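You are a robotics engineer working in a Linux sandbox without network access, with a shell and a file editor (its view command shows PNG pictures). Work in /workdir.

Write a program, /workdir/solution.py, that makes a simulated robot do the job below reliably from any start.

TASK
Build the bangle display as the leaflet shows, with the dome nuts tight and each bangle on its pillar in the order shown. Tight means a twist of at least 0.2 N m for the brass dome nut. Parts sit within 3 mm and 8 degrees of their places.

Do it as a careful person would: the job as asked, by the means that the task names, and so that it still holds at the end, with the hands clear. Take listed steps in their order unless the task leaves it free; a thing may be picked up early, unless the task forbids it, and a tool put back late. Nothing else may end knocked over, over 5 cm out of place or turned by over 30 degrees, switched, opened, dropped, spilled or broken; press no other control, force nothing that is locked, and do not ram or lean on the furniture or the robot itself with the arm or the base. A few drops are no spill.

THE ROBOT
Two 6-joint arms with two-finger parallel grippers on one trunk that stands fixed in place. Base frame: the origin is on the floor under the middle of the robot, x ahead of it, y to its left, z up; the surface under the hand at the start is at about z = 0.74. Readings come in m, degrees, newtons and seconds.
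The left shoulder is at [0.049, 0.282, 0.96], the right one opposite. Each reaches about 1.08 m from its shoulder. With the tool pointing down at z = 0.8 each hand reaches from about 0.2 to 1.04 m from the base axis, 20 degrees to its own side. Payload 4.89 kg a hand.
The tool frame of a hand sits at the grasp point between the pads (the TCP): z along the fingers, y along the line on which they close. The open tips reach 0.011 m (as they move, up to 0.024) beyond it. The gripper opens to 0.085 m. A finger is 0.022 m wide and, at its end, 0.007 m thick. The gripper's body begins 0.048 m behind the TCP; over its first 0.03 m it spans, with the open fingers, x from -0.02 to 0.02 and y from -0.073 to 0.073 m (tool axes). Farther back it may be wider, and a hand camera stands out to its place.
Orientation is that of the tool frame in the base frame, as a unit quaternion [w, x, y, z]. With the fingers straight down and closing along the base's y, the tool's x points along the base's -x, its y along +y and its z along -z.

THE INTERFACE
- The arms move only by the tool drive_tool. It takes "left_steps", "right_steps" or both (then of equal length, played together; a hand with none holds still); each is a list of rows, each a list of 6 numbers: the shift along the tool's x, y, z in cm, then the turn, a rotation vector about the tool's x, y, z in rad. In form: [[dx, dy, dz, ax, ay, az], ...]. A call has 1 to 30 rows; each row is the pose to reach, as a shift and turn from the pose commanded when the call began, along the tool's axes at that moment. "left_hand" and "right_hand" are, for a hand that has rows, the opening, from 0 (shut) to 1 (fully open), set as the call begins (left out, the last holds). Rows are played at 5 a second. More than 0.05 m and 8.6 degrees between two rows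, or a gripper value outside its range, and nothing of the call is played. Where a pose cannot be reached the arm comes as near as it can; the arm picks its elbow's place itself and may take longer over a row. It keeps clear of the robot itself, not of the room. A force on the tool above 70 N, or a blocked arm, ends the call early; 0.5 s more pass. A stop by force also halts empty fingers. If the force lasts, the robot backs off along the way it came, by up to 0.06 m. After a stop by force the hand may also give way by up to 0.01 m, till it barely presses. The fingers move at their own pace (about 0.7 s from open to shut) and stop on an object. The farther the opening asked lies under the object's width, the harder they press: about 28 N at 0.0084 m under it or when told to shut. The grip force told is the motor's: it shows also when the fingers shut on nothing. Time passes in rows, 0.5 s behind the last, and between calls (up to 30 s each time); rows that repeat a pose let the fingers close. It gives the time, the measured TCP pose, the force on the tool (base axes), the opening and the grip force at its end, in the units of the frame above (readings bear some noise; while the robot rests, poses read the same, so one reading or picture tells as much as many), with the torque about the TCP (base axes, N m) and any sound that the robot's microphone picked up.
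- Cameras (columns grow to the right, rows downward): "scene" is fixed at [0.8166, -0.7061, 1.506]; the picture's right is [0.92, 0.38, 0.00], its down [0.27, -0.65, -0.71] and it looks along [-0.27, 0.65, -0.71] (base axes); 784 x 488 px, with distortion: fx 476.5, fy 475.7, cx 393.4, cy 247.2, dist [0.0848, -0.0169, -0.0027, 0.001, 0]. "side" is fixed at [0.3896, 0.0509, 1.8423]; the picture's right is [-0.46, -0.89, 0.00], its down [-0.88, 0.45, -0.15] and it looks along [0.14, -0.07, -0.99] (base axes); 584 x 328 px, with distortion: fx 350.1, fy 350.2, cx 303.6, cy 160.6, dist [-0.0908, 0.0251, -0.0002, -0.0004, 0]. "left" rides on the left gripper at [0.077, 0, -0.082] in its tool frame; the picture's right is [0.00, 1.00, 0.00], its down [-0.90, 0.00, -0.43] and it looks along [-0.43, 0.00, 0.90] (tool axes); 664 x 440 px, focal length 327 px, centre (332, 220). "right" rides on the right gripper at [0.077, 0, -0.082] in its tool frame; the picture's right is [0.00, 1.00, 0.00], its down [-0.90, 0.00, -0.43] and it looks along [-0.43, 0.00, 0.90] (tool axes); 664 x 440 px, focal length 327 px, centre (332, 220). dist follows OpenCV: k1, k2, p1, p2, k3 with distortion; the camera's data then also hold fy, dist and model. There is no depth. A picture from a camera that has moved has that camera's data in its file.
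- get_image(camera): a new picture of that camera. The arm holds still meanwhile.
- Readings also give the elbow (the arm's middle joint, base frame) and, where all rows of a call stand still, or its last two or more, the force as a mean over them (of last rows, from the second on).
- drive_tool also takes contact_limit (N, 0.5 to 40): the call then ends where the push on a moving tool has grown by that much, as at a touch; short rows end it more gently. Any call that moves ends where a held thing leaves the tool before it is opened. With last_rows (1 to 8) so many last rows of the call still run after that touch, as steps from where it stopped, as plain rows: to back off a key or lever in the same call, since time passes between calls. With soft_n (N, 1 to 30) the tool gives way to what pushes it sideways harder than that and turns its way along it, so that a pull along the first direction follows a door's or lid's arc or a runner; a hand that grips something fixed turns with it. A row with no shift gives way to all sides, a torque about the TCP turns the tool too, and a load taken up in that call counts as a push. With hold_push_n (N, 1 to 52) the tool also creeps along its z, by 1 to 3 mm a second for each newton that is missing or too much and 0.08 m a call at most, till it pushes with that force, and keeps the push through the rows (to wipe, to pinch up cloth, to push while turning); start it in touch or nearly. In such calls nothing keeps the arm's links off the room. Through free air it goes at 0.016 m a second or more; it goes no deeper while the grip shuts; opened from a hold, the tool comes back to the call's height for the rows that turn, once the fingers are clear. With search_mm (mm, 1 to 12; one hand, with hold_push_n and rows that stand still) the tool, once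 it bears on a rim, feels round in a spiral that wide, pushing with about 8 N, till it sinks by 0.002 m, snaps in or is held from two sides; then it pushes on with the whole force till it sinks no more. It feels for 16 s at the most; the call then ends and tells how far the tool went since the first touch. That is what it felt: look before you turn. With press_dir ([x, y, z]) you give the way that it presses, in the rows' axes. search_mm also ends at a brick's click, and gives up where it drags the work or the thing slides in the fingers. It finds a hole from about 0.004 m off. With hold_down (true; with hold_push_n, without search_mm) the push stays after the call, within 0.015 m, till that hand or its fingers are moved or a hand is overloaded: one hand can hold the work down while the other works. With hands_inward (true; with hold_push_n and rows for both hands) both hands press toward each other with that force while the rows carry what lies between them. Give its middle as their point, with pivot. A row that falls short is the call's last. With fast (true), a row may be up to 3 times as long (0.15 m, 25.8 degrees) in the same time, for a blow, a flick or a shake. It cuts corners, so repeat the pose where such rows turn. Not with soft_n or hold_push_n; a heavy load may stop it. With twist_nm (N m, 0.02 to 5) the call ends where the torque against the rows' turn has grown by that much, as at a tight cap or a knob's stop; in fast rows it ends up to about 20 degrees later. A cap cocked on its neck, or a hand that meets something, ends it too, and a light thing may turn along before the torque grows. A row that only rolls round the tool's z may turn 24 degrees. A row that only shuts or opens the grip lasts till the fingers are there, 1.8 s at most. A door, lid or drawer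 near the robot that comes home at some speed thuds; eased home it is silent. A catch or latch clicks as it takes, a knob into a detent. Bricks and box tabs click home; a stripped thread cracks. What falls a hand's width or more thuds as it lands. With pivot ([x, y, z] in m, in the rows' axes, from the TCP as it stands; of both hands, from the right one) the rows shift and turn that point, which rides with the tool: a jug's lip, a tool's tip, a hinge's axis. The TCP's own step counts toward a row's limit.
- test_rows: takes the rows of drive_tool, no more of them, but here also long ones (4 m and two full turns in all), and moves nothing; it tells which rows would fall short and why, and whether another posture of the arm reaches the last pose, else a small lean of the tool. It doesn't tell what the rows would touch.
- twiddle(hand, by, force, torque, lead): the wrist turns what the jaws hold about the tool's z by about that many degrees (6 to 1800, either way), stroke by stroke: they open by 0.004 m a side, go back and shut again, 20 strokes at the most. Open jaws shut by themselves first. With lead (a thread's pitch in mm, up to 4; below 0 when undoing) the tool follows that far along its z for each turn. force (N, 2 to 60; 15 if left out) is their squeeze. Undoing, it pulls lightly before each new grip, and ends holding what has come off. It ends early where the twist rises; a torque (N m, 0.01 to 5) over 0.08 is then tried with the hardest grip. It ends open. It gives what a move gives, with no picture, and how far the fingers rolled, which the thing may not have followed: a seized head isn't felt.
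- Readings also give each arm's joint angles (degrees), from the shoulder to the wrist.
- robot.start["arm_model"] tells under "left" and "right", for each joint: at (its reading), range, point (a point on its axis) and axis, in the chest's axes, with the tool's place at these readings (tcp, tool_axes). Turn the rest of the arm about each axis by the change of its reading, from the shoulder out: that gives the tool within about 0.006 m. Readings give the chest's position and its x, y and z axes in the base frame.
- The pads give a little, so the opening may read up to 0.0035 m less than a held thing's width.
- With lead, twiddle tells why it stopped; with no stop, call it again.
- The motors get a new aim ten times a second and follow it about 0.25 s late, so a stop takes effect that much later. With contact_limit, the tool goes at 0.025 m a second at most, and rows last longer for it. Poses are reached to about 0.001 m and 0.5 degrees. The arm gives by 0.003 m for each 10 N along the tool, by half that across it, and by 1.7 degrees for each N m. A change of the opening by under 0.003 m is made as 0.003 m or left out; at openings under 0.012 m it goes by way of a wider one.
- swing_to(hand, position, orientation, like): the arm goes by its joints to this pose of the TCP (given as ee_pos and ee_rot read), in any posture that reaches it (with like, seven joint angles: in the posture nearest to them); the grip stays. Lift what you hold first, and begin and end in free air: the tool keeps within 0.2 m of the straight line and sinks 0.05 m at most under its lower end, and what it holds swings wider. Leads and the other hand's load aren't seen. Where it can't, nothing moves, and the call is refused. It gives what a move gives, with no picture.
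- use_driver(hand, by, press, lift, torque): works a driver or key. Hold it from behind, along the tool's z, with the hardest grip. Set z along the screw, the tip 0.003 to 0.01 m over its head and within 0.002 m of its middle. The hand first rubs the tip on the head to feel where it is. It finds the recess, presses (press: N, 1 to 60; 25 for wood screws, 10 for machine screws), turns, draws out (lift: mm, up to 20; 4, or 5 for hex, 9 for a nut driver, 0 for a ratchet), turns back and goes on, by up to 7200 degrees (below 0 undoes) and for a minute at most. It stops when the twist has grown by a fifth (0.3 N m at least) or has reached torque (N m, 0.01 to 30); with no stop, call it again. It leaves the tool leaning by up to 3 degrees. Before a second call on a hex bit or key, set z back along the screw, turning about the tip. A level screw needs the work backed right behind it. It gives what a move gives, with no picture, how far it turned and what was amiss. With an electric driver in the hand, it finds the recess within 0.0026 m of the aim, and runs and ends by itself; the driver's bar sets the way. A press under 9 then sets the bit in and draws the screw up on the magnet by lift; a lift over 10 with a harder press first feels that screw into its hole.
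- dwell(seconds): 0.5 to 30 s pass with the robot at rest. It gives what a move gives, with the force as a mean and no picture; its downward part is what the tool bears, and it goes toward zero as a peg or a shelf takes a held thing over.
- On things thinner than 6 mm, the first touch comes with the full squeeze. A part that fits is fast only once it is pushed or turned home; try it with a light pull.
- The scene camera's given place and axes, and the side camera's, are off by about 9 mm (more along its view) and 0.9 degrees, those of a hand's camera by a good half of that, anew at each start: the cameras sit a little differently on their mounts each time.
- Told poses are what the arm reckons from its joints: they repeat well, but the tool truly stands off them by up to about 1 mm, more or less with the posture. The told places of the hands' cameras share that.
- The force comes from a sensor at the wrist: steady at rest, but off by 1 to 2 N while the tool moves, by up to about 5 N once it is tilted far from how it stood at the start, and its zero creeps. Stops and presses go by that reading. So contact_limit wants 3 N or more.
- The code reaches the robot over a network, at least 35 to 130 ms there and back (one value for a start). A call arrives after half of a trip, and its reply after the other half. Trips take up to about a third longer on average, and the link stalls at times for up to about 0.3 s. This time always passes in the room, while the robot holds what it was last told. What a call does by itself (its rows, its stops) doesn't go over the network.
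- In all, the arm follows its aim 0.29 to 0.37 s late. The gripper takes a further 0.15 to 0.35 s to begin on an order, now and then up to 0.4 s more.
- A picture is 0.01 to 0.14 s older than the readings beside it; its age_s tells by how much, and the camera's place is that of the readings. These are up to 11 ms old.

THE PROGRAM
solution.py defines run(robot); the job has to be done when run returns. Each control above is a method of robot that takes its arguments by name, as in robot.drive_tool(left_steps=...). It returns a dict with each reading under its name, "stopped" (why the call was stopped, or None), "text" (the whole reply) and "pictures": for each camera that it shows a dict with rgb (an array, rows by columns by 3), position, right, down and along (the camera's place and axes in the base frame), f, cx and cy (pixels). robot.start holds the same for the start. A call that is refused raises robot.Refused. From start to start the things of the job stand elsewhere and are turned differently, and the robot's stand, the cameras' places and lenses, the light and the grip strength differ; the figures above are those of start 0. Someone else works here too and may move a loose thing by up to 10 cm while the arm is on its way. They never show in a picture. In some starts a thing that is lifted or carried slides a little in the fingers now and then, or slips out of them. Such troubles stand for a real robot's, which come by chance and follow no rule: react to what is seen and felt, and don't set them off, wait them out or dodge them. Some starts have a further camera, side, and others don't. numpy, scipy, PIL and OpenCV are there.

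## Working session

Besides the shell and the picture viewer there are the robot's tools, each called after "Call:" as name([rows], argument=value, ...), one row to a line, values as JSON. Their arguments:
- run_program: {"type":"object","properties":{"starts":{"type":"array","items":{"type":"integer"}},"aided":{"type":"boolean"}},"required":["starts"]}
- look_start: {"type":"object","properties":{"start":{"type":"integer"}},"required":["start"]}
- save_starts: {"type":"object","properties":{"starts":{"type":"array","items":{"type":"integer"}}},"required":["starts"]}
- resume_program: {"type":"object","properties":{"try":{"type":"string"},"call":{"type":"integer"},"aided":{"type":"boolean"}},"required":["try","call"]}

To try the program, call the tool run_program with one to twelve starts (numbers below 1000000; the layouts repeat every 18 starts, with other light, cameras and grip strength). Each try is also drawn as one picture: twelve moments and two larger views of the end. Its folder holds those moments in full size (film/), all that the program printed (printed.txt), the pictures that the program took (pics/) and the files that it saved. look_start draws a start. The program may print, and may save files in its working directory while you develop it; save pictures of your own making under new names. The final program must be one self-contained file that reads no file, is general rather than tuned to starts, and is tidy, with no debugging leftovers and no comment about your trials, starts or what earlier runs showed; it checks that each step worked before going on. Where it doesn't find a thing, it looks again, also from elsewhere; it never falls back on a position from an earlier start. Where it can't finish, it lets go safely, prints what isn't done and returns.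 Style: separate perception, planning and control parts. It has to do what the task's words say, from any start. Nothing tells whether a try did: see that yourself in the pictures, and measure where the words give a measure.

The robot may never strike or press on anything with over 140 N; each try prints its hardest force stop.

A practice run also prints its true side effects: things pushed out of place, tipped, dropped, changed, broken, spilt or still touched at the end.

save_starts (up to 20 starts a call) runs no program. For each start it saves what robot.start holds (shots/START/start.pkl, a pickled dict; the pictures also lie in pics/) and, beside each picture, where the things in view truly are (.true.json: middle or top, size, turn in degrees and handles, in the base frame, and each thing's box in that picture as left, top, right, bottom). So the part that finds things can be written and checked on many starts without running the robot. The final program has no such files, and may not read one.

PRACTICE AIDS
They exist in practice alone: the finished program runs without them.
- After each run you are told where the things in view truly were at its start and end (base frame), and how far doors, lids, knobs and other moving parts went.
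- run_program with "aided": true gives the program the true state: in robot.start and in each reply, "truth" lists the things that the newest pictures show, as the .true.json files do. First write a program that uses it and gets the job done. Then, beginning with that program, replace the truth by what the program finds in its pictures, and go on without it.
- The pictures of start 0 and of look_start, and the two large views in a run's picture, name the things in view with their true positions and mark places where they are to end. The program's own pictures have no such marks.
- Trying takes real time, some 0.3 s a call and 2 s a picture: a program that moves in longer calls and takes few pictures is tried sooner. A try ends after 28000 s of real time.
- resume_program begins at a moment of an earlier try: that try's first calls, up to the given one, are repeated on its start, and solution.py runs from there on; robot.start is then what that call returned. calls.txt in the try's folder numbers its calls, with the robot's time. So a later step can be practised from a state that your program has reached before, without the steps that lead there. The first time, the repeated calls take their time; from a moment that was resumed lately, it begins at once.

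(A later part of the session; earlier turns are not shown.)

Call:
resume_program(try="017_start13", call=117)

```text
start 13: the program ran to its end; ended at 262 s after 5 calls; force stops 0; side effects: none; picture: runs/018_start13/film.png
truly, at the start (base frame, m): oak display base middle [0.586, 0.033, 0.789], turned -88.0 degrees; cream velvet pillar middle [0.726, -0.391, 0.771], turned -171.0 degrees; cream velvet pillar middle [0.447, -0.059, 0.771], turned -6.0 degrees; cream velvet pillar middle [0.714, 0.105, 0.771], turned 75.0 degrees; black display bangle middle [0.824, 0.368, 0.745], turned 178.0 degrees; tan display bangle middle [0.886, -0.254, 0.745], turned 34.0 degrees; red display bangle middle [0.443, 0.164, 0.745], turned 133.0 degrees; brown studded display bangle middle [0.522, -0.232, 0.745], turned 67.0 degrees; pink glitter display bangle middle [0.711, 0.267, 0.745], turned -44.0 degrees; silver glitter display bangle middle [0.588, 0.362, 0.745], turned -9.0 degrees; blue display bangle middle [0.602, 0.26, 0.745], turned -118.0 degrees; green display bangle middle [0.472, 0.3, 0.745], turned 98.0 degrees; purple display bangle middle [0.679, -0.243, 0.745], turned -13.0 degrees; black sign post middle [0.739, -0.08, 0.827], turned -88.0 degrees; black sign post middle [0.741, -0.134, 0.827], turned -88.0 degrees; header sign middle [0.806, 0.189, 0.765], turned -93.0 degrees
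truly, at the end (base frame, m): oak display base middle [0.585, 0.033, 0.789], turned -88.0 degrees; cream velvet pillar middle [0.573, -0.069, 0.793], turned -169.0 degrees; cream velvet pillar middle [0.569, 0.032, 0.793], turned -5.0 degrees; cream velvet pillar middle [0.565, 0.132, 0.793], turned 77.0 degrees; black display bangle middle [0.824, 0.368, 0.745], turned 178.0 degrees; tan display bangle middle [0.886, -0.254, 0.745], turned 34.0 degrees; red display bangle middle [0.443, 0.164, 0.745], turned 133.0 degrees; brown studded display bangle middle [0.522, -0.232, 0.745], turned 67.0 degrees; pink glitter display bangle middle [0.711, 0.267, 0.745], turned -44.0 degrees; silver glitter display bangle middle [0.588, 0.362, 0.745], turned -9.0 degrees; blue display bangle middle [0.602, 0.26, 0.745], turned -118.0 degrees; green display bangle middle [0.472, 0.3, 0.745], turned 98.0 degrees; purple display bangle middle [0.679, -0.243, 0.745], turned -13.0 degrees; black sign post middle [0.739, -0.08, 0.827], turned -88.0 degrees; black sign post middle [0.741, -0.134, 0.827], turned -88.0 degrees; header sign middle [0.806, 0.189, 0.765], turned -93.0 degrees
start 257.8 None [0.4491, 0.0225, 0.7664] 0.0279 26.5 None
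shut 258.7 None [0.4491, 0.0225, 0.7664] 0.0279 26.9 None
lift 260.7 stopped in row 7 (left hand): the held thing left the tool; the commanded pose is now the measured one [0.4691, 0.0413, 0.889] 0.0 17.5 None
dwell 262.4 None [0.4693, 0.0413, 0.8891] 0.0 25.9 None
```

```bash
cd /workdir; ls; ls src dev; wc -l src/*.py; cat src/a_head.py src/b_shapes.py src/c_view.py
```

```text
dev
pics
runs
shots
solution.py
src
start0
v
dev:
__pycache__
cal.pkl
cal0.py
cal1.py
cal_s0.pkl
collect.py
data.py
ed.py
edge0.py
f0.py
f1.py
geo.py
inhand.pkl
lib0.py
lib1.py
m1.py
m2.py
m3.py
m4.py
main.py
mk.sh
montage.py
slides.py
t.py
truthall.py
wrap.py

src:
__pycache__
a_head.py
b_shapes.py
c_view.py
d_fit.py
e_find.py
e_scene.py
f_plan.py
g_arm.py
h_job.py
   93 src/a_head.py
   90 src/b_shapes.py
   82 src/c_view.py
  160 src/d_fit.py
  182 src/e_find.py
  152 src/e_scene.py
  253 src/f_plan.py
  122 src/g_arm.py
  398 src/h_job.py
 1532 total
"""Builds the bangle display of the leaflet: pillars, dome nuts, bangles, posts and header sign.

The program has four parts: the known shapes, perception (hand cameras), planning (reach,
clearance, grasps, paths) and control (the arms and the steps of the job).
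Lengths are in metres, angles in degrees, and a frame is a 4 x 4 matrix.
"""
import itertools
from dataclasses import dataclass, replace

import cv2
import numpy as np
from scipy.spatial.transform import Rotation

# =====================================================================================
# Geometry
# =====================================================================================

FINGERS_DOWN = np.diag([-1.0, 1.0, -1.0, 1.0])


def shift(x=0.0, y=0.0, z=0.0):
    frame = np.eye(4)
    frame[:3, 3] = x, y, z
    return frame


def turn(x=0.0, y=0.0, z=0.0):
    """The frame turned by a rotation vector."""
    frame = np.eye(4)
    frame[:3, :3] = cv2.Rodrigues(np.radians([x, y, z]))[0]
    return frame


def standing(x, y, z, yaw=0.0):
    return shift(x, y, z) @ turn(z=yaw)


def inverse(frame):
    return np.linalg.inv(frame)


def moved(frame, points):
    return np.asarray(points) @ frame[:3, :3].T + frame[:3, 3]


def yaw_of(frame):
    return np.degrees(np.arctan2(frame[1, 0], frame[0, 0]))


def wrapped(angle, period=360.0):
    return (angle + period / 2) % period - period / 2


def heading(angle):
    return np.array([np.cos(np.radians(angle)), np.sin(np.radians(angle))])


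def apart(a, b):
    """The level distance between the origins of two frames."""
    return np.linalg.norm(a[:2, 3] - b[:2, 3])


def tool_frame(pose):
    """A pose is [x, y, z, yaw, lean x, lean y]. The yaw is not wrapped, so it tells how far the
    wrist is wound; the lean is the way and the angle by which the fingers leave the vertical."""
    return shift(*pose[:3]) @ turn(pose[5], -pose[4]) @ turn(z=pose[3]) @ FINGERS_DOWN


def tool_pose(frame, near_yaw):
    along = frame[:3, 2]
    level = max(np.hypot(along[0], along[1]), 1e-9)
    lean = along[:2] / level * np.degrees(np.arctan2(level, -along[2]))
    yaw = yaw_of(turn(-lean[1], lean[0]) @ frame @ FINGERS_DOWN)
    return np.r_[frame[:3, 3], near_yaw + wrapped(yaw - near_yaw), lean]


def raised(pose, height):
    return pose + [0, 0, height, 0, 0, 0]


def box(length, width, bottom, top):
    """Points along the long edges of a box."""
    return np.array([[x * length / 2, y * width / 2, z]
                     for x in np.linspace(-1, 1, 13) for y in (-1, 1) for z in (bottom, top)])


def lathe(profile, x=0.0, y=0.0, count=48):
    """Points [around, along the profile, xyz] of a profile of (radius, height) turned about z."""
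    radius, height = np.array(profile, float).T
    angle = np.linspace(0, 2 * np.pi, count, endpoint=False)[:, None]
    return np.stack([x + radius * np.cos(angle), y + radius * np.sin(angle), height + 0 * angle], -1)


# =====================================================================================
# The parts, the leaflet's design and the hand
# =====================================================================================

TABLE_HEIGHT = 0.74


@dataclass(frozen=True, eq=False)
class Shape:
    """A thing in its own frame, whose origin lies in the middle of its underside.

    solids are convex pieces and marks are flat dark spots, both as point clouds; a hollow shape
    is a ring. blocks are (x, y, half length, half width, rounding, top), the room that it takes.
    swell is by how many pixels blur makes it look larger: light things grow, dark ones shrink.
    """
    name: str
    solids: tuple
    blocks: tuple
    marks: tuple = ()
    hollow: bool = False
    swell: float = 0.0


def round_block(radius, top, x=0.0, y=0.0):
    return (x, y, 0.0, 0.0, radius, top)


BOARD_TOP = 0.022
STUD_TOP = BOARD_TOP + 0.076
STUDS = ((-0.1, -0.016), (0.0, -0.016), (0.1, -0.016))      # left to right, seen from the front
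POST_HOLES = ((-0.05, 0.046), (0.05, 0.046))
PILLAR_HEIGHT = 0.062
NUT_HEIGHT = 0.022
NUT_PITCH = 0.00125
BANGLE_HEIGHT = 0.011
BANGLE_RADIUS = 0.0308
SPIGOT = 0.014
POST_LENGTH = 0.163
HOLDER_HEIGHT = 0.020
LEAFLET_WIDTH, LEAFLET_DEPTH, LEAFLET_HEIGHT = 0.43, 0.167, 0.267

BASE = Shape("base", (box(0.31, 0.125, 0.002, BOARD_TOP),),
             ((0, 0, 0.155, 0.0625, 0, BOARD_TOP), *(round_block(0.004, STUD_TOP, *s) for s in STUDS)),
             tuple(lathe([(0.00425, BOARD_TOP)], *hole) for hole in POST_HOLES))
PILLAR = Shape("pillar", (lathe([(0.025, 0), (0.025, 0.045), (0.016, PILLAR_HEIGHT)]),),
               (round_block(0.025, 0.048), round_block(0.021, PILLAR_HEIGHT)),
               (lathe([(0.0045, PILLAR_HEIGHT)]),), swell=0.35)
NUT = Shape("dome nut", (lathe([(0.0138, 0)] + [(0.0138 * c, 0.0125 + 0.0095 * s)
                                                for c, s in map(heading, range(0, 91, 15))]),),
            (round_block(0.014, NUT_HEIGHT),), swell=-0.1)
BANGLE = Shape("bangle", (lathe([(BANGLE_RADIUS + 0.0032 * c, 0.0055 + 0.0055 * s)
                                 for c, s in map(heading, range(0, 360, 20))], count=72),),
               (round_block(0.035, BANGLE_HEIGHT),), hollow=True, swell=0.25)
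POST = Shape("post", (lathe([(0.007, SPIGOT), (0.007, POST_LENGTH - SPIGOT)]),
                      lathe([(0.003, 0), (0.0039, 0.0012), (0.0039, POST_LENGTH - 0.0012), (0.003, POST_LENGTH)])),
             (round_block(0.007, POST_LENGTH),), swell=-0.35)
SIGN = Shape("header sign", (box(0.16, 0.018, 0, 0.05),), ((0, 0, 0.08, 0.009, 0, 0.05),), swell=-0.3)
HOLDER = Shape("post holder", (box(0.1, 0.036, 0, HOLDER_HEIGHT),), ((0, 0, 0.05, 0.018, 0, HOLDER_HEIGHT),))
LEAFLET = Shape("leaflet",
                (np.array([[x * LEAFLET_WIDTH / 2, u * LEAFLET_DEPTH, u * LEAFLET_HEIGHT]
                           for x in (-1, 1) for u in (0, 1)]),),
                tuple((0, u * LEAFLET_DEPTH + 0.15, LEAFLET_WIDTH / 2, 0.15, 0, (u + 0.05) * LEAFLET_HEIGHT)
                      for u in np.linspace(0, 1, 13)))
WALL = Shape("wall", (), ((0, 0.28, 1.5, 0.1, 0, 1.5),))          # in a frame at the leaflet's foot

# The leaflet's bangles, bottom layer first and left to right, and where each layer's clasps point.
LAYERS = (("black", "brown", "blue"), ("tan", "pink", "green"), ("red", "silver", "purple"))
CLASP_YAWS = (-115.0, -90.0, -65.0)
TIGHT = 0.2                     # N m

FULL_OPENING = 0.085
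PALM = -0.048
CAMERA_MOUNT = shift(0.077, 0, -0.082) @ turn(y=-25.5) @ turn(z=90)


def fingertip(opening):
    """How far the tips reach beyond the tool centre; the fingers swing on parallel links."""
    return np.sqrt(0.0575 ** 2 - (0.037 - (FULL_OPENING - opening) / 2) ** 2) - 0.033


def finger_sections(opening):
    """Cross-sections [finger, station, corner, xyz] of both fingers, from the tips to the body."""
    tip, pad = fingertip(opening), opening / 2
    stations = [(tip, pad, pad + 0.007, 0.011), (tip - 0.02, pad, pad + 0.013, 0.011),
                (tip - 0.037, pad, pad + 0.020, 0.0135), (tip - 0.05, pad, pad + 0.031, 0.02),
                (-0.065, 0.3 * pad, 0.063 + 0.24 * pad, 0.02)]
    return np.array([[[[-x, side * inner, z], [x, side * inner, z], [x, side * outer, z], [-x, side * outer, z]]
                      for z, inner, outer, x in stations] for side in (-1, 1)])


# =====================================================================================
# Perception: pictures
# =====================================================================================

def table_colour(rgb, free):
    """The table is the greenest pale surface that fills a good share of any picture."""
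    pixels = rgb[::4, ::4][free[::4, ::4]] + 1.0
    tint = np.log(pixels[:, [0, 2]] / pixels[:, [1]])
    pale = (pixels[:, 1] > 70) & (np.abs(tint).max(1) < 0.35)
    if pale.sum() < 50:
        return np.array([175.0, 195.0, 175.0])
    pixels, greenness = pixels[pale], tint[pale].sum(1)
    return np.median(pixels[np.abs(greenness - np.percentile(greenness, 12)) < 0.06], 0)


class Eye:
    """Where a hand's camera truly sits on its tool, and the datum, which corrects the arm's told
    poses so that the table lies at TABLE_HEIGHT."""

    def __init__(self):
        self.mount = CAMERA_MOUNT
        self.datum = np.eye(4)


class View:
    """One picture of a hand camera. Its tones are (lightness, red, blue) as logarithms of ratios
    to the table's colour, so the table is zero whatever the light and the colour cast."""

    def __init__(self, picture, eye, opening):
        told = shift(*picture["position"])
        axes = np.stack([picture["right"], picture["down"], picture["along"]], 1)
        told[:3, :3] = Rotation.from_matrix(axes).as_matrix()
        self.picture, self.eye, self.opening = picture, eye, opening
        self.tool = eye.datum @ told @ inverse(CAMERA_MOUNT)
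        self.focal = picture["f"]
        self.centre = np.array([picture["cx"], picture["cy"]]) - 0.5
        rgb = cv2.GaussianBlur(np.asarray(picture["rgb"], np.float32), (0, 0), 0.7)
        self.free = np.zeros(rgb.shape[:2], np.uint8)
        self.free[3:-14, 3:-3] = 1
        for finger in finger_sections(opening):
            for piece in zip(finger, finger[1:]):
                self.hide(moved(self.tool, np.vstack(piece)))
        table = table_colour(rgb, self.free > 0)
        self.image = rgb * np.float32(190 / table)
        logs = np.log((self.image + 8) / 198)
        self.tones = np.dstack([logs[..., 1], logs[..., 0] - logs[..., 1], logs[..., 2] - logs[..., 1]])

    def afresh(self):
        """The same picture by what is now known of the eye, with nothing but the fingers hidden."""
        return View(self.picture, self.eye, self.opening)

    @property
    def camera(self):
        return self.tool @ self.eye.mount

    def pixels(self, points_in_camera):
        depth = np.maximum(points_in_camera[..., 2:], 0.005)
        return self.centre + self.focal * points_in_camera[..., :2] / depth

    def project(self, points):
        return self.pixels(moved(inverse(self.camera), points))

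    def hide(self, points, margin=4):
        """Leaves out the pixels covered by a convex cloud of points."""
        hull = cv2.convexHull(np.int32(np.round(self.project(points.reshape(-1, 3)))))
        cv2.fillConvexPoly(self.free, hull, 0)
        cv2.polylines(self.free, [hull], True, 0, 2 * margin)

    def shows(self, pixels):
        return sample(self.free, pixels, cv2.INTER_NEAREST) > 0

    def tones_at(self, points):
        """The tones at points of the room, and whether each is in sight."""
        pixels = self.project(points)
        return sample(self.tones, pixels), self.shows(pixels)


def sample(image, pixels, method=cv2.INTER_LINEAR):
    grid = np.float32(pixels).reshape(-1, pixels.shape[-2], 2)
    return cv2.remap(image, grid, None, method).reshape(pixels.shape[:-1] + image.shape[2:])
```

```bash
cd /workdir; cat src/d_fit.py src/e_find.py
```

```text
# =====================================================================================
# Perception: fitting a known outline to the edges in pictures
# =====================================================================================

def hull_outline(cloud, view, to_camera, gap=3.0):
    """Points along the rim of a convex cloud as the view sees it, their normals, and the rim."""
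    cloud = cloud.reshape(-1, 3)
    cloud = cloud[moved(to_camera, cloud)[:, 2] > 0.02]
    if len(cloud) < 3:
        return np.zeros((0, 3)), np.zeros((0, 2)), None
    pixels = np.float32(view.pixels(moved(to_camera, cloud)))
    first = cv2.convexHull(pixels, returnPoints=False)[:, 0]
    second = np.roll(first, -1)
    sides = pixels[second] - pixels[first]
    lengths = np.linalg.norm(sides, axis=1) + 1e-9
    run = np.r_[0, np.cumsum(lengths)]
    spots = np.arange(gap / 2, run[-1], gap)
    side = np.searchsorted(run, spots) - 1
    share = ((spots - run[side]) / lengths[side])[:, None]
    points = cloud[first[side]] * (1 - share) + cloud[second[side]] * share
    return points, sides[side][:, ::-1] * [1, -1] / lengths[side, None], pixels[first]


def bore_outline(ring, view, to_camera):
    """Points along the inner rim of a ring, and their normals."""
    pixels = view.pixels(moved(to_camera, ring))
    middle = pixels.mean(1)
    along = np.roll(middle, -1, 0) - np.roll(middle, 1, 0)
    normals = along[:, ::-1] * [1, -1] / (np.linalg.norm(along, axis=1, keepdims=True) + 1e-9)
    normals *= np.sign(np.sum(normals * (middle.mean(0) - middle)))
    innermost = np.einsum("apk,ak->ap", pixels, normals).argmax(1)
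    return ring[np.arange(len(ring)), innermost], normals


def outline(shape, view, to_camera):
    """The points of a shape where the view should show an edge, and the edges' normals."""
    hulls = [hull_outline(cloud, view, to_camera) for cloud in shape.solids]
    pieces = [hull_outline(mark, view, to_camera, gap=1.5)[:2] for mark in shape.marks]
    for points, normals, rim in hulls:
        keep = np.ones(len(points), bool)
        for other in (h[2] for h in hulls if h[2] is not rim and h[2] is not None):
            keep &= np.array([cv2.pointPolygonTest(other, tuple(p), True) < -1
                              for p in view.pixels(moved(to_camera, points))], bool)
        pieces.append((points[keep], normals[keep]))
    if shape.hollow:
        pieces.append(bore_outline(shape.solids[0], view, to_camera))
    return np.vstack([p for p, _ in pieces]), np.vstack([n for _, n in pieces])


def nearest_edges(view, pixels, normals, reach):
    """How far along its normal each pixel lies from a clear edge, and whether there is one."""
    steps = np.arange(-reach - 1, reach + 1.01, 0.5)
    profiles = sample(view.image, pixels[:, None] + normals[:, None] * steps[:, None], cv2.INTER_CUBIC)
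    slope = np.linalg.norm(profiles[:, 2:] - profiles[:, :-2], axis=2)
    steps = steps[1:-1]
    best = np.argmax((np.sqrt(slope) * np.exp(-0.5 * (steps / reach) ** 2))[:, 1:-1]
                     * ((slope[:, 1:-1] >= slope[:, :-2]) & (slope[:, 1:-1] >= slope[:, 2:])), 1) + 1
    before, peak, after = (slope[np.arange(len(best)), best + k] for k in (-1, 0, 1))
    offset = steps[best] + 0.25 * (before - after) / np.minimum(before - 2 * peak + after, -1e-6)
    return offset, (peak >= before) & (peak >= after) & (peak > 3.5)


@dataclass
class Fit:
    """support is the share of the visible outline that lies on an edge, seen its length."""
    values: np.ndarray
    support: float
    seen: int
    frame: np.ndarray = None


def best_of(first, others):
    """The fit with most support; the others must be clearly better than the first."""
    def merit(fit):
        return fit.support * min(fit.seen / max(first.seen, 1), 1) ** 0.5 + 0.06 * (fit is first)

    return max([first, *others], key=merit)


def fit_outline(shape, views, to_camera, spread, reaches=(8, 4, 2, 2), start=None):
    """Finds the values that lay the shape's outline on the pictures' edges.

    to_camera(view, values) is the shape's frame in a view's camera. The values are expected
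    within spread of zero. One more value, a change of the shape's swell, is fitted too.
    """
    spread = np.r_[spread, 0.15]
    values = np.zeros(len(spread)) if start is None else np.r_[start, 0.0]

    def misses(values):
        return shape.swell + values[-1] + np.concatenate([
            np.sum((view.pixels(moved(to_camera(view, values[:-1]), points)) - edges) * normals, 1)
            for view, points, normals, edges in matches])

    for reach in reaches:
        matches, seen = [], 0
        for view in views:
            frame = to_camera(view, values[:-1])
            points, normals = outline(shape, view, frame)
            pixels = view.pixels(moved(frame, points))
            keep = view.shows(pixels) if len(points) else np.zeros(0, bool)
            if keep.any():
                offset, found = nearest_edges(view, pixels[keep], normals[keep], reach)
                edges = pixels[keep] + normals[keep] * offset[:, None]
                matches.append((view, points[keep][found], normals[keep][found], edges[found]))
                seen += keep.sum()
        if sum(len(match[1]) for match in matches) < 12:
            return Fit(values[:-1], 0.0, seen)
        miss = misses(values)
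        slopes = np.stack([(misses(values + step) - miss) * 100 for step in np.diag(spread / 100)], 1)
        change = np.zeros(len(spread))
        for softness in np.geomspace(reach, reach / 5, 8):
            weighted = slopes / (1 + ((miss + slopes @ change) / softness) ** 2)[:, None]
            change = -np.linalg.solve(weighted.T @ slopes + np.eye(len(spread)),
                                      weighted.T @ miss + values / spread)
        values = values + change * spread
    return Fit(values[:-1], np.sum(np.abs(misses(values)) < 0.9) / seen, seen)


def refine_standing(shape, views, guess, lift=1e-5, reaches=(8, 4, 2, 2)):
    """Fits an upright thing near a guessed frame; lift is how unsure its height is."""
    def frame(values):
        return guess @ standing(*values)

    spin = 1e-3 if shape.solids[0].ndim == 3 else 3.0
    fit = fit_outline(shape, views, lambda view, values: inverse(view.camera) @ frame(values),
                      [0.004, 0.004, lift, spin], reaches)
    fit.frame = frame(fit.values)
    return fit


def seek_standing(shape, views, guess, lift=1e-5, step=0.004):
    """Like refine_standing, but tries all round the guess, as inner edges can mislead a fit."""
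    first = refine_standing(shape, views, guess, lift)
    if first.support > 0.9:
        return first
    return best_of(first, [refine_standing(shape, views, shift(*step * heading(angle)) @ guess, lift, (4, 2, 2))
                           for angle in range(0, 360, 45)])


def calibrate(eye, views, base):
    """Fits the camera's place on its tool together with the base that all the views show."""
    def mount(values):
        return CAMERA_MOUNT @ shift(*values[:3]) @ turn(*values[3:6])

    def frame(values):
        return base @ standing(values[6], values[7], 0, values[8])

    def fit_from(start, reaches):
        eye.mount = mount(start)
        return fit_outline(BASE, [view.afresh() for view in views],
                           lambda view, values: inverse(view.tool @ mount(values)) @ frame(values),
                           [0.003, 0.003, 0.007, 0.5, 0.5, 0.5, 0.01, 0.01, 3], reaches, start)

    rough = fit_from(np.zeros(9), (24, 14, 8, 4, 2, 2)).values
    fit = max((fit_from(rough + np.r_[x, y, np.zeros(7)], (8, 4, 2, 2))
               for x, y in ((0, 0), (0.003, 0), (-0.003, 0), (0, 0.003), (0, -0.003))), key=lambda fit: fit.support)
    eye.mount, fit.frame = mount(fit.values), frame(fit.values)
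    return fit


# =====================================================================================
# Perception: finding things on the table
# =====================================================================================

# Tones of the materials as (lightness, red, blue) and the spread of their hue.
COLOURS = {
    "table": (-0.1, 0.0, 0.0, 0.04), "wood": (-0.42, 0.33, -0.27, 0.10), "cream": (-0.05, 0.10, 0.01, 0.035),
    "brass": (-0.35, 0.3, -1.0, 0.33), "black": (-1.35, 0.06, 0.0, 0.12), "tan": (-0.45, 0.35, -0.34, 0.12),
    "red": (-1.02, 0.89, 0.06, 0.25), "brown": (-0.9, 0.30, -0.12, 0.10), "pink": (-0.36, 0.44, 0.24, 0.14),
    "silver": (-0.1, 0.05, 0.11, 0.045), "blue": (-0.84, -0.19, 0.65, 0.22),
    "green": (-0.42, -0.39, -0.51, 0.2), "purple": (-0.95, 0.47, 0.72, 0.22),
}
BANGLE_COLOURS = [colour for layer in LAYERS for colour in layer]
WORK_AREA = ((0.3, -0.75), (1.2, 0.75))


def likeness(tones, colour):
    """From 0 to 1, how well the tones go with a colour; "any" is all that isn't the table."""
    if colour == "any":
        return 1 - likeness(tones * np.float32([0.6, 1, 1]), "table")
    light, red, blue, spread = COLOURS[colour]
    hue = ((tones[..., 1] - red) ** 2 + (tones[..., 2] - blue) ** 2) / spread ** 2
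    return np.exp(-0.5 * (hue + ((tones[..., 0] - light) / 0.5) ** 2))


@dataclass(frozen=True)
class Pattern:
    """What a thing looks like from above at some heights: a rounded box, or a ring, of one colour,
    which stands out from what is around it by at least contrast."""
    colour: str
    contrast: float
    heights: tuple
    half_length: float = 0.0
    half_width: float = 0.0
    radius: float = 0.0
    step: float = 0.002
    yaws: tuple = (0.0,)


PATTERNS = {
    BASE: Pattern("wood", 0.55, (BOARD_TOP,), 0.155, 0.0625, step=0.004, yaws=tuple(range(-180, 0, 3))),
    PILLAR: Pattern("cream", 0.38, (0.02, 0.04), radius=0.025),
    NUT: Pattern("brass", 0.45, (0.012,), radius=0.0135),
    BANGLE: Pattern("any", 0.36, (0.007,), radius=BANGLE_RADIUS),
    POST: Pattern("black", 0.28, tuple(np.linspace(0.025, 0.16, 7)), radius=0.007),
    SIGN: Pattern("wood", 0.55, (0.05,), 0.08, 0.009, yaws=tuple(range(-180, 0, 4))),
    LEAFLET: Pattern("any", 0.5, (0.0,), LEAFLET_WIDTH / 2, 0.02, step=0.004, yaws=tuple(range(-120, -59, 2))),
}


def level_grid(area, step):
    (x0, y0), (x1, y1) = area
    return np.stack(np.meshgrid(np.arange(x0, x1, step), np.arange(y0, y1, step), indexing="ij"), -1)


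def level_map(views, grid, z, colour):
    """The colour's likeness over a level grid, averaged over the views, and where any view sees."""
    points = np.dstack([grid, np.full(grid.shape[:2], z)])
    total, weight = np.zeros((2,) + grid.shape[:2], np.float32)
    for view in views:
        tones, shown = view.tones_at(points)
        rays = np.float32(points - view.camera[:3, 3])
        steepness = shown * rays[..., 2] ** 2 / np.sum(rays ** 2, -1)
        total += steepness ** 3 * likeness(tones, colour)
        weight += steepness ** 3
    return total / np.maximum(weight, 1e-6), np.float32(weight > 0.02)


def pattern_masks(shape, yaw):
    """The cells that a thing covers, and a band of cells around it."""
    pattern = PATTERNS[shape]
    half = int((np.hypot(pattern.half_length, 2 * pattern.half_width) + pattern.radius) / pattern.step) + 7
    cells = np.stack(np.mgrid[-half:half + 1, -half:half + 1], -1) * pattern.step
    x, y = cells @ heading(yaw), cells @ heading(yaw + 90)
    if shape is LEAFLET:
        y = y - pattern.half_width
    distance = np.hypot(np.maximum(np.abs(x) - pattern.half_length, 0),
                        np.maximum(np.abs(y) - pattern.half_width, 0)) - pattern.radius
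    if shape.hollow:
        distance = np.abs(distance) - 0.003
    band = (distance > 1.5 * pattern.step) & (distance < 5.5 * pattern.step)
    if shape is LEAFLET:
        return np.float32(distance <= 0), np.float32(band & (y < 0)) * np.float32(1 + 4 * (y > -pattern.half_width))
    return np.float32(distance <= 0), np.float32(band)


def candidates(shape, views, area, colour=None, count=6):
    """The frames where a thing's pattern stands out most, the best first, with their contrast."""
    pattern = PATTERNS[shape]
    grid = level_grid(area, pattern.step)
    maps = [level_map(views, grid, TABLE_HEIGHT + height, colour or pattern.colour) for height in pattern.heights]
    value, seen = np.mean([v * s for v, s in maps], 0), np.mean([s for _, s in maps], 0)

    def mean_under(mask):
        share = cv2.filter2D(seen, -1, mask / mask.sum(), borderType=cv2.BORDER_CONSTANT)
        total = cv2.filter2D(value, -1, mask / mask.sum(), borderType=cv2.BORDER_CONSTANT)
        return total / np.maximum(share, 0.01), share

    contrasts = []
    for yaw in pattern.yaws:
        (inside, share), (around, share_around) = map(mean_under, pattern_masks(shape, yaw))
        contrasts.append((inside - around) * np.minimum(np.minimum(share, share_around) / 0.7, 1))
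    contrast, best_yaw = np.max(contrasts, 0), np.argmax(contrasts, 0)
    found = []
    for _ in range(count):
        cell = np.unravel_index(contrast.argmax(), contrast.shape)
        if contrast[cell] < pattern.contrast:
            break
        found.append((standing(*grid[cell], TABLE_HEIGHT, pattern.yaws[best_yaw[cell]]), contrast[cell]))
        span = max(2 * pattern.radius, pattern.half_length, 0.03)
        contrast[np.linalg.norm(grid - grid[cell], axis=-1) < span] = 0
    return found


def area_around(frame, reach_x, reach_y=None):
    half = np.array([reach_x, reach_y or reach_x])
    return frame[:2, 3] - half, frame[:2, 3] + half


def find_base(views):
    """The base's frame, with the post holes on its +y side, or None."""
    def hole_lightness(frame):
        holes = moved(frame, [[*hole, BOARD_TOP] for hole in POST_HOLES])
        return np.mean([t[0] for view in views for t, shown in zip(*view.tones_at(holes)) if shown] or [0])

    for guess, _ in candidates(BASE, views, WORK_AREA, count=1):
        return min((refine_standing(BASE, views, guess @ turn(z=spin), reaches=(14, 8, 4, 2)).frame
                    for spin in (0, 180)), key=hole_lightness)
    return None


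def clasp_turn(views, frame, within=180):
    """By how much a bangle's clasp lies off the frame's x: it is the arc that least matches the band."""
    top = moved(frame, lathe([(BANGLE_RADIUS + dr, 0.0098) for dr in (-0.001, 0, 0.001)], count=180))
    total, weight = np.zeros((2, 180))
    for view in views:
        tones, shown = view.tones_at(top)
        tones, shown = tones.mean(1), shown.all(1)
        if shown.mean() > 0.5:
            off = (tones - np.median(tones[shown], 0)) * [0.15, 1, 1]
            sharpness = shown / np.linalg.norm(view.camera[:3, 3] - frame[:3, 3]) ** 4
            off = np.linalg.norm(off, axis=1)
            total += sharpness * np.minimum(off / np.percentile(off[shown], 95), 1)
            weight += sharpness
    oddness = np.where(weight > 0, total / np.maximum(weight, 1e-9), 0.3)
    arc = np.clip(7.5 - np.abs(np.arange(-10, 11)), 0, 3)
    angles = wrapped(2.0 * np.arange(180))
    match = np.convolve(np.r_[oddness[-10:], oddness, oddness[:10]], arc, "valid")
    return angles[np.argmax(match * (np.abs(angles) <= within))]


def fit_in_hand(shape, view, expected, grip_point):
    """A held thing's frame in the tool's frame. Between the pads it can only slide and pitch; one
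    picture hardly tells the two apart, so the smallest change that explains it is taken."""
    def fit_from(start, x, z, pitch, pitch_spread):
        pivot = shift(*moved(start, grip_point))

        def frame(values):
            change = shift(*values[:3] + [x, 0, z]) @ turn(*values[3:] + [0, pitch, 0])
            return pivot @ change @ inverse(pivot) @ start

        fit = fit_outline(shape, [view], lambda _, values: inverse(view.eye.mount) @ frame(values),
                          [0.003, 0.0005, 0.003, 0.4, pitch_spread, 0.4])
        fit.frame = frame(fit.values)
        return fit

    def grid(start, xs_mm, zs_mm, pitches=(0,), pitch_spread=0.3):
        return [fit_from(start, x / 1000, z / 1000, pitch, pitch_spread)
                for x, z, pitch in itertools.product(xs_mm, zs_mm, pitches)]

    best = fit_from(expected, 0, 0, 0, 0.3)
    if best.support < 0.9:
        best = best_of(best, grid(expected, [0], [0], (-3, 0, 3), 3))
    if best.support < 0.7:
        best = best_of(best, grid(expected, range(-12, 13, 4), range(-20, 17, 4)))
    if best.support < 0.7:
        best = best_of(best, grid(expected, range(-10, 11, 5), range(-15, 11, 5), range(-32, 33, 8), 4))
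    if best.support < 0.9:
        best = best_of(best, grid(best.frame, (-3, 0, 3), (-1.5, 1.5)))
    return best
```

```bash
cd /workdir; cat src/e_scene.py src/f_plan.py
```

```text
# =====================================================================================
# Perception: what is known of the table
# =====================================================================================

KIT = [(PILLAR, None, 3), (NUT, None, 3), (POST, None, 2), (SIGN, None, 1)] + [
    (BANGLE, colour, 1) for colour in BANGLE_COLOURS]
HOLDER_FLOOR = 0.006


@dataclass(eq=False)
class Thing:
    """A thing in the room. seat is its frame on the base once it is mounted. A lost thing's frame
    only tells where to begin looking for it."""
    shape: Shape
    frame: np.ndarray
    colour: str = None
    seat: np.ndarray = None
    lost: bool = False

    @property
    def name(self):
        return f"{self.colour} {self.shape.name}" if self.colour else self.shape.name

    @property
    def cloud(self):
        return np.vstack([solid.reshape(-1, 3) for solid in self.shape.solids])

    @property
    def top(self):
        return moved(self.frame, self.cloud)[:, 2].max()


def without(view, things):
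    """A copy of the view in which these things are left out."""
    view = view.afresh()
    for thing in things:
        pieces = [thing.cloud]
        if thing.shape.hollow:
            sections = thing.shape.solids[0][::3]
            pieces = np.concatenate([sections, np.roll(sections, 1, 0)], 1)
        for piece in moved(thing.frame, pieces):
            if moved(inverse(view.camera), piece)[:, 2].min() > 0.02:
                view.hide(piece)
    return view


def measure(shape, views, guess):
    """Fits a standing part near a guess; a bangle's frame is turned to its clasp."""
    fit = seek_standing(shape, views, guess)
    if shape is BANGLE:
        fit.frame = fit.frame @ turn(z=clasp_turn(views, fit.frame))
    return fit


class Scene:
    def __init__(self):
        self.base = None
        self.parts = []
        self.fixtures = {}

    def things(self, but=None):
        things = [self.base, *self.parts, *self.fixtures.values()]
        return [thing for thing in things if thing is not None and thing is not but and not thing.lost]

    def loose(self, shape, colour=None):
        return [part for part in self.parts if part.shape is shape and part.colour == colour and part.seat is None]

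    def mounted(self):
        return [part for part in self.parts if part.seat is not None]

    def move_base(self, frame):
        self.base.frame = frame
        for part in self.mounted():
            part.frame = frame @ part.seat

    def sightings(self, shape, colour, views, area, but=None):
        """Frames of such parts in an area, leaving out those that are known already."""
        known = [thing for thing in self.things(but) if thing.shape is shape]
        return [measure(shape, views, guess @ shift(z=HOLDER_FLOOR * (shape is POST))).frame
                for guess, _ in candidates(shape, views, area, colour)
                if all(apart(guess, part.frame) > 0.02 for part in known)]

    def take_stock(self, views):
        """Adds the parts that are still missing. Tells whether all is found."""
        area = area_around(self.base.frame @ shift(y=0.04), 0.36, 0.58)
        missing = 0
        for shape, colour, count in KIT:
            wanted = count - len(self.loose(shape, colour))
            frames = self.sightings(shape, colour, views, area)[:wanted] if wanted else []
            self.parts += [Thing(shape, frame, colour) for frame in frames]
            missing += wanted - len(frames)
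        behind = area_around(self.base.frame @ shift(y=0.28), 0.18, 0.4)
        for frame, _ in candidates(LEAFLET, views, behind, count=1):
            self.fixtures[LEAFLET] = Thing(LEAFLET, frame)
            self.fixtures[WALL] = Thing(WALL, standing(*frame[:3, 3], -90))
        self.note_holder()
        return not missing and LEAFLET in self.fixtures

    def note_holder(self):
        posts = [post.frame[:2, 3] for post in self.loose(POST)]
        if len(posts) == 2 and np.linalg.norm(posts[1] - posts[0]) < 0.07:
            yaw = np.degrees(np.arctan2(*(posts[1] - posts[0])[::-1]))
            self.fixtures[HOLDER] = Thing(HOLDER, standing(*np.mean(posts, 0), TABLE_HEIGHT, yaw))

    def follow(self, part, views, reach):
        """Looks for a loose part within reach of where it was. Tells whether it is found."""
        margin = reach + np.hypot(*part.cloud[:, :2].T).max() + 0.02
        frames = self.sightings(part.shape, part.colour, views, area_around(part.frame, margin), but=part)
        frames = [frame for frame in frames if apart(frame, part.frame) < reach]
        if frames:
            part.frame, part.lost = min(frames, key=lambda frame: apart(frame, part.frame)), False
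            self.note_holder()
        return bool(frames)

    def follow_base(self, views):
        """Fits the base, helped by the studs, nuts and posts on it. Tells whether it is in its place."""
        def clouds(*shapes):
            return tuple(moved(part.seat, part.cloud) for part in self.mounted() if part.shape in shapes)

        tops = clouds(NUT) + tuple(lathe([(0.004, STUD_TOP)], *stud) for stud in STUDS[len(clouds(NUT)):])
        display = replace(BASE, solids=BASE.solids + clouds(PILLAR, BANGLE), marks=BASE.marks + tops + clouds(POST))
        fit = refine_standing(display, views, self.base.frame)
        if fit.support < 0.7:
            fit = seek_standing(display, views, fit.frame, step=0.007)
        if fit.support > 0.55:
            self.move_base(fit.frame)
        return fit.support > 0.55

    def under(self, frame):
        """The mounted parts on the same stud or hole as a frame."""
        return [part for part in self.mounted() if apart(part.frame, frame) < 0.01]

    def seat_fit(self, part, seat, views):
        """Fits a part at a seat on the base; the fit's values are its offset from there."""
        goal = self.base.frame @ seat
        if part.shape is BANGLE:
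            views = [without(view, [p for p in self.under(goal) if p.shape is not BANGLE]) for view in views]
        fit = refine_standing(part.shape, views, goal, lift=0.001)
        if part.shape is BANGLE:
            fit.values[3] = clasp_turn(views, fit.frame, 30)
        return fit

    def clutter(self, view, around):
        """Blocks for whatever else the view shows near a frame."""
        known = [thing for thing in self.things() if thing.shape is not WALL and apart(thing.frame, around) < 0.3]
        grid = level_grid(area_around(around, 0.1), 0.004)
        other, seen = level_map([without(view, known)], grid, TABLE_HEIGHT, "any")
        solid = cv2.erode(np.uint8(other * seen > 0.8), np.ones((3, 3), np.uint8))
        return np.reshape([[*cell, TABLE_HEIGHT + 0.06, 1, 0, 0, 0, 0.008]
                           for cell in grid[::2, ::2][solid[::2, ::2] > 0]], (-1, 8))


# =====================================================================================
# Planning: reach and clearance
# =====================================================================================

SIDES = {"left": 1, "right": -1}
WINDING_LIMIT = 168.0
LEAST_SPARE_REACH = 0.012


def shoulder(side):
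    return np.array([0.06, 0.42 * SIDES[side], 0.96])


def stretch(side, frame):
    """How much reach the arm has to spare at a tool frame, and the yaw that leaves its wrist unwound."""
    along = frame[:3, 2]
    wrist = frame[:3, 3] - 0.242 * along - shoulder(side)
    radius = max(np.hypot(wrist[0], wrist[1]), 0.2)
    yaw = np.degrees(np.arctan2(wrist[1], wrist[0]) + SIDES[side] * np.arcsin(0.134 / radius))
    link = np.array([-along[2], along[:2] @ heading(yaw)])
    span = [np.sqrt(radius ** 2 - 0.134 ** 2), wrist[2]] - 0.1 * link / np.linalg.norm(link)
    return 0.817 - np.linalg.norm(span), yaw


def leaned(side, pose):
    """The pose, leaned away from the shoulder as far as the arm needs to reach it."""
    pose = np.array(pose, float)
    outward = pose[:2] - shoulder(side)[:2]
    for _ in range(120):
        if stretch(side, tool_frame(pose))[0] >= LEAST_SPARE_REACH:
            break
        pose[4:] += 0.5 * outward / np.linalg.norm(outward)
    return pose


def viewpoint(side, spot, yaw, height):
    """The pose from which the hand's camera sees a spot of the table from a height."""
    level = np.asarray(spot)[:2] + (0.077 - 0.27 * height) * heading(yaw)
    return leaned(side, [*level, TABLE_HEIGHT + height - 0.082, yaw, 0, 0])


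def hand_points(opening):
    """Points on the undersides of fingers, palm, body, camera and wrist, in the tool's frame."""
    sections = finger_sections(opening)
    rims = np.concatenate([sections, (sections + np.roll(sections, 1, 2)) / 2], 2)
    fingers = [rims[:, :-1] * (1 - share) + rims[:, 1:] * share for share in (0, 1 / 3, 2 / 3)]
    half_span = sections[1, -1, 2, 1]
    palm = [[x, y, PALM] for x in np.linspace(-0.02, 0.02, 5) for y in np.linspace(-half_span, half_span, 15)]
    camera = [[x, y, z] for x in np.linspace(0.03, 0.11, 8) for y in np.linspace(-0.035, 0.035, 7)
              for z in (-0.065, -0.13) if z > -0.1 or x > 0.1 or abs(y) > 0.03]
    body = lathe([(0.03, -0.075), (0.045, -0.075), (0.048, -0.12), (0.05, -0.16),
                  (0.065, -0.19), (0.075, -0.24)], count=20)
    return np.vstack([np.reshape(part, (-1, 3)) for part in (fingers, palm, camera, body)])


def blocks_of(things):
    """The room that things take, as rows of (x, y, top, cos, sin, half length, half width, rounding)."""
    return np.reshape([[*moved(thing.frame, [x, y, top]), *heading(yaw_of(thing.frame)), *size]
                       for thing in things for x, y, *size, top in thing.shape.blocks], (-1, 8))


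def clearance(points, blocks):
    """The least distance from points to blocks, which reach from the table up to their tops."""
    x, y, top, cos, sin, half_length, half_width, rounding = np.float32(blocks).T
    points = np.float32(points)[..., None]
    dx, dy = points[:, 0] - x, points[:, 1] - y
    level = np.hypot(np.maximum(np.abs(dx * cos + dy * sin) - half_length, 0),
                     np.maximum(np.abs(dy * cos - dx * sin) - half_width, 0)) - rounding
    return np.min(np.hypot(np.maximum(level, 0), np.maximum(points[:, 2] - top, 0)), initial=1.0)


# =====================================================================================
# Planning: grasps
# =====================================================================================

@dataclass(frozen=True)
class Hold:
    """How a part is handled: the height of the grip on it, how far the tips reach past the grip,
    its width there, the opening to approach with, how far it slides down onto its seat, and the
    last part of that way, which it also slides by itself."""
    height: float
    depth: float
    width: float
    opening: float
    entry: float
    slack: float


BANGLE_RELEASE = 0.025          # over the board; any lower, the palm would meet the dome nut
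HOLDS = {
    PILLAR: Hold(0.030, 0.012, 0.050, 0.066, STUD_TOP - BOARD_TOP, 0.015),
    NUT: Hold(0.007, 0.004, 0.0276, 0.041, 0.007, 0.0035),
    BANGLE: Hold(0.0055, 0.004, 0.068, 0.082, PILLAR_HEIGHT + NUT_HEIGHT - BANGLE_RELEASE, 0.018),
    POST: Hold(0.1285, 0.019, 0.014, 0.030, SPIGOT, 0.006),
    SIGN: Hold(0.032, 0.016, 0.018, 0.034, SPIGOT, 0.004),
}
LOOK_RISE = 0.09


def release_frame(shape, seat):
    """Where on the base the hand lets go of a part."""
    return shift(z=BOARD_TOP + BANGLE_RELEASE - seat[2, 3]) @ seat if shape is BANGLE else seat


def grip_frame(shape, spin, tilt, along=0.0, cant=0.0):
    """The tool's frame in a part's frame: spun about the part's axis and tilted about the line on
    which the fingers close. On a flat part the grip moves toward the tips' lower corners. The sign
    may also be taken along its length, and by a canted hand, which rocks it as the fingers close."""
    hold = HOLDS[shape]
    cornerward = 0.0003 * np.clip(tilt, -20, 20) * (hold.height < 0.01)
    depth = hold.depth * (1 - min(abs(tilt), 20) / 45)
    return (turn(z=spin) @ shift(along, 0, hold.height) @ turn(x=cant) @ FINGERS_DOWN @ turn(y=tilt)
            @ shift(cornerward, 0, depth - fingertip(hold.width)))


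def rate(side, frame, rise, points, blocks, clutter=()):
    """The pose for a tool frame, and its cost; the hand must also be able to rise straight from it."""
    spare, unwound = stretch(side, frame)
    spare = min(spare, stretch(side, shift(z=rise) @ frame)[0])
    pose = tool_pose(frame, unwound)
    winding = abs(pose[3] - unwound) / WINDING_LIMIT
    if spare < LEAST_SPARE_REACH or winding > 1:
        return pose, np.inf
    hand = moved(frame, points)
    room = min(clearance(hand, blocks), hand[points[:, 2] <= PALM, 2].min() - TABLE_HEIGHT)
    if room < 0.002:
        return pose, np.inf
    crowding = max(1 - clearance(hand, clutter) / 0.015, 0) if len(clutter) else 0
    return pose, 0.04 / min(room, 0.025) + 0.03 / min(spare, 0.06) - 0.5 * min(spare, 0.3) + winding ** 4 + 3 * crowding


def blocks_beside(things, goal):
    """The blocks of all things but those onto which a part is put at its goal."""
    return blocks_of([thing for thing in things if thing.seat is None or apart(thing.frame, goal) > 0.01])


@dataclass
class Grasp:
    """The arm, its poses at both ends of the way, and the part's frame in the tool's frame."""
    side: str
    pick: np.ndarray
    place: np.ndarray
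    in_hand: np.ndarray
    cost: float


def plan_grasp(thing, goal, others, clutter, poses):
    """The best way for one of the arms, which stand at poses, to take a thing to its goal, or None."""
    shape, hold = thing.shape, HOLDS[thing.shape]
    points = hand_points(hold.opening)
    at_pick, at_place = blocks_of(others), blocks_beside(others, goal)
    if shape is SIGN:
        spins, alongs, cants = np.array([0.0, 180.0]), (0, -0.02, 0.02, -0.04, 0.04), (0, -4, 4, -8, 8)
    else:
        spins, alongs, cants = np.arange(0, 360, 7.5), (0,), (0,)
    if shape is BANGLE:
        spins = spins[np.abs(wrapped(spins, 180)) <= 52.5]
    best = None
    for tilts in ((0,), (-6, 6), (-12, 12), (-18, 18), (-26, 26)):
        for side, tilt, along, cant in itertools.product(poses, tilts, alongs, cants):
            base_cost = abs(tilt) / 6 + abs(along) / 0.015 + abs(cant) / 3
            base_cost += 1.0 * (np.linalg.norm(poses[side][:2] - thing.frame[:2, 3]) > 0.1)
            if best and best.cost < base_cost + 3.9:
                continue
            picks, pick_costs = map(np.array, zip(*(
                rate(side, thing.frame @ grip_frame(shape, spin, tilt, along, cant), 0.04, points, at_pick, clutter)
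                for spin in spins)))
            places, place_costs = map(np.array, zip(*(
                rate(side, goal @ grip_frame(shape, spin, tilt, along), hold.entry + 0.01, points, at_place)
                for spin in spins)))
            costs = (base_cost + (pick_costs + np.abs(picks[:, 3] - poses[side][3]) / 150)[:, None]
                     + place_costs + np.abs(picks[:, 3:4] - places[:, 3]) / 300)
            if shape is BANGLE:
                costs[~np.eye(len(spins), dtype=bool)] = np.inf
            i, j = np.unravel_index(costs.argmin(), costs.shape)
            if costs[i, j] < (best.cost if best else np.inf):
                best = Grasp(side, picks[i], places[j], inverse(grip_frame(shape, spins[i], tilt, along)), costs[i, j])
    return best


def aligned(tool, in_hand, goal, symmetry):
    """The tool frame nearest to this one that holds a part upright at its goal. symmetry is the
    turn after which the part looks the same, or None for a round one."""
    part = tool @ in_hand
    axis = part[:3, 2]
    upright = turn(*np.degrees(np.cross(axis, [0, 0, 1])) / np.sinc(np.arccos(min(axis[2], 1)) / np.pi))
    spin = wrapped(yaw_of(goal) - yaw_of(upright @ part), symmetry) if symmetry else 0.0
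    return shift(*goal[:3, 3]) @ turn(z=spin) @ upright @ shift(*-part[:3, 3]) @ tool


def winding_side(base, stud):
    """The arm that winds a nut: the one at whose end of the base it is, else the one with more reach."""
    if abs(stud[1, 3] - base[1, 3]) > 0.03:
        return "left" if stud[1, 3] > base[1, 3] else "right"
    return max(SIDES, key=lambda side: stretch(side, stud @ FINGERS_DOWN)[0])


def plan_steadying(side, base, stud, others):
    """The pose in which shut fingers press on their own end of the board, leaning clear of the
    hand that winds the nut at stud."""
    points, blocks = hand_points(0.0), blocks_of([other for other in others if other.shape is not BASE])
    ends = moved(base, [[x, 0.035, BOARD_TOP] for x in (-0.137, 0.137)])
    tip = ends[np.argmax(ends[:, 1] * SIDES[side])]
    inward = np.degrees(np.arctan2(*(stud[:2, 3] - tip[:2])[::-1]))
    options = []
    for lean, way, yaw in itertools.product((10, 20, 30), (-45, -20, 0, 20, 45), range(0, 360, 15)):
        frame = tool_frame([*tip, yaw, *lean * heading(inward + way)]) @ shift(z=-fingertip(0.0))
        pose, cost = rate(side, frame, 0.03, points, blocks)
        hand = moved(frame, points[points[:, 2] <= PALM])
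        gap = np.linalg.norm(hand[:, :2] - stud[:2, 3], axis=1).min() - 0.117
        if gap > 0.008 and cost < np.inf:
            options.append((cost + lean / 10 + 0.08 / min(gap, 0.05), pose))
    return min(options, key=lambda option: option[0])[1] if options else None


# =====================================================================================
# Planning: paths
# =====================================================================================

def route(side, start, goal, points, blocks, margin, lowest):
    """The corners of a way up, across and down, at the least height at which the points (hand and
    load) keep a margin from the blocks and stay above lowest."""
    count = int(np.linalg.norm(goal[:2] - start[:2]) / 0.015 + abs(goal[3] - start[3]) / 8) + 3
    for height in np.arange(max(start[2], goal[2]), 1.3, 0.01):
        across = np.linspace(start, goal, count)
        across[:, 2] = height
        clouds = (moved(tool_frame(leaned(side, pose)), points) for pose in across)
        if all(cloud[:, 2].min() > lowest and clearance(cloud, blocks) > margin for cloud in clouds):
            break
    return [across[0], across[-1], goal]


def row_count(a, b, length=0.045, angle=8.0):
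    """How many rows of the greatest length and angle lie between two poses."""
    return max(np.linalg.norm(b[:3] - a[:3]) / length, (abs(b[3] - a[3]) + np.hypot(*(b - a)[4:])) / angle)


def glide(side, start, corners):
    """Rows from corner to corner that start and end each leg gently and stay within reach."""
    rows, last = [], start
    for corner in corners:
        if row_count(start, corner) < 0.002:
            continue
        count = int(np.ceil(row_count(start, corner))) + 2
        speeds = np.minimum(np.minimum(np.arange(1, count + 1), np.arange(count, 0, -1)), 3)
        for share in np.cumsum(speeds) / speeds.sum():
            row = leaned(side, start + (corner - start) * share)
            rows += list(np.linspace(last, row, int(row_count(last, row, 0.047, 8.3)) + 2)[1:])
            last = row
        start = corner
    return rows + [last]
```

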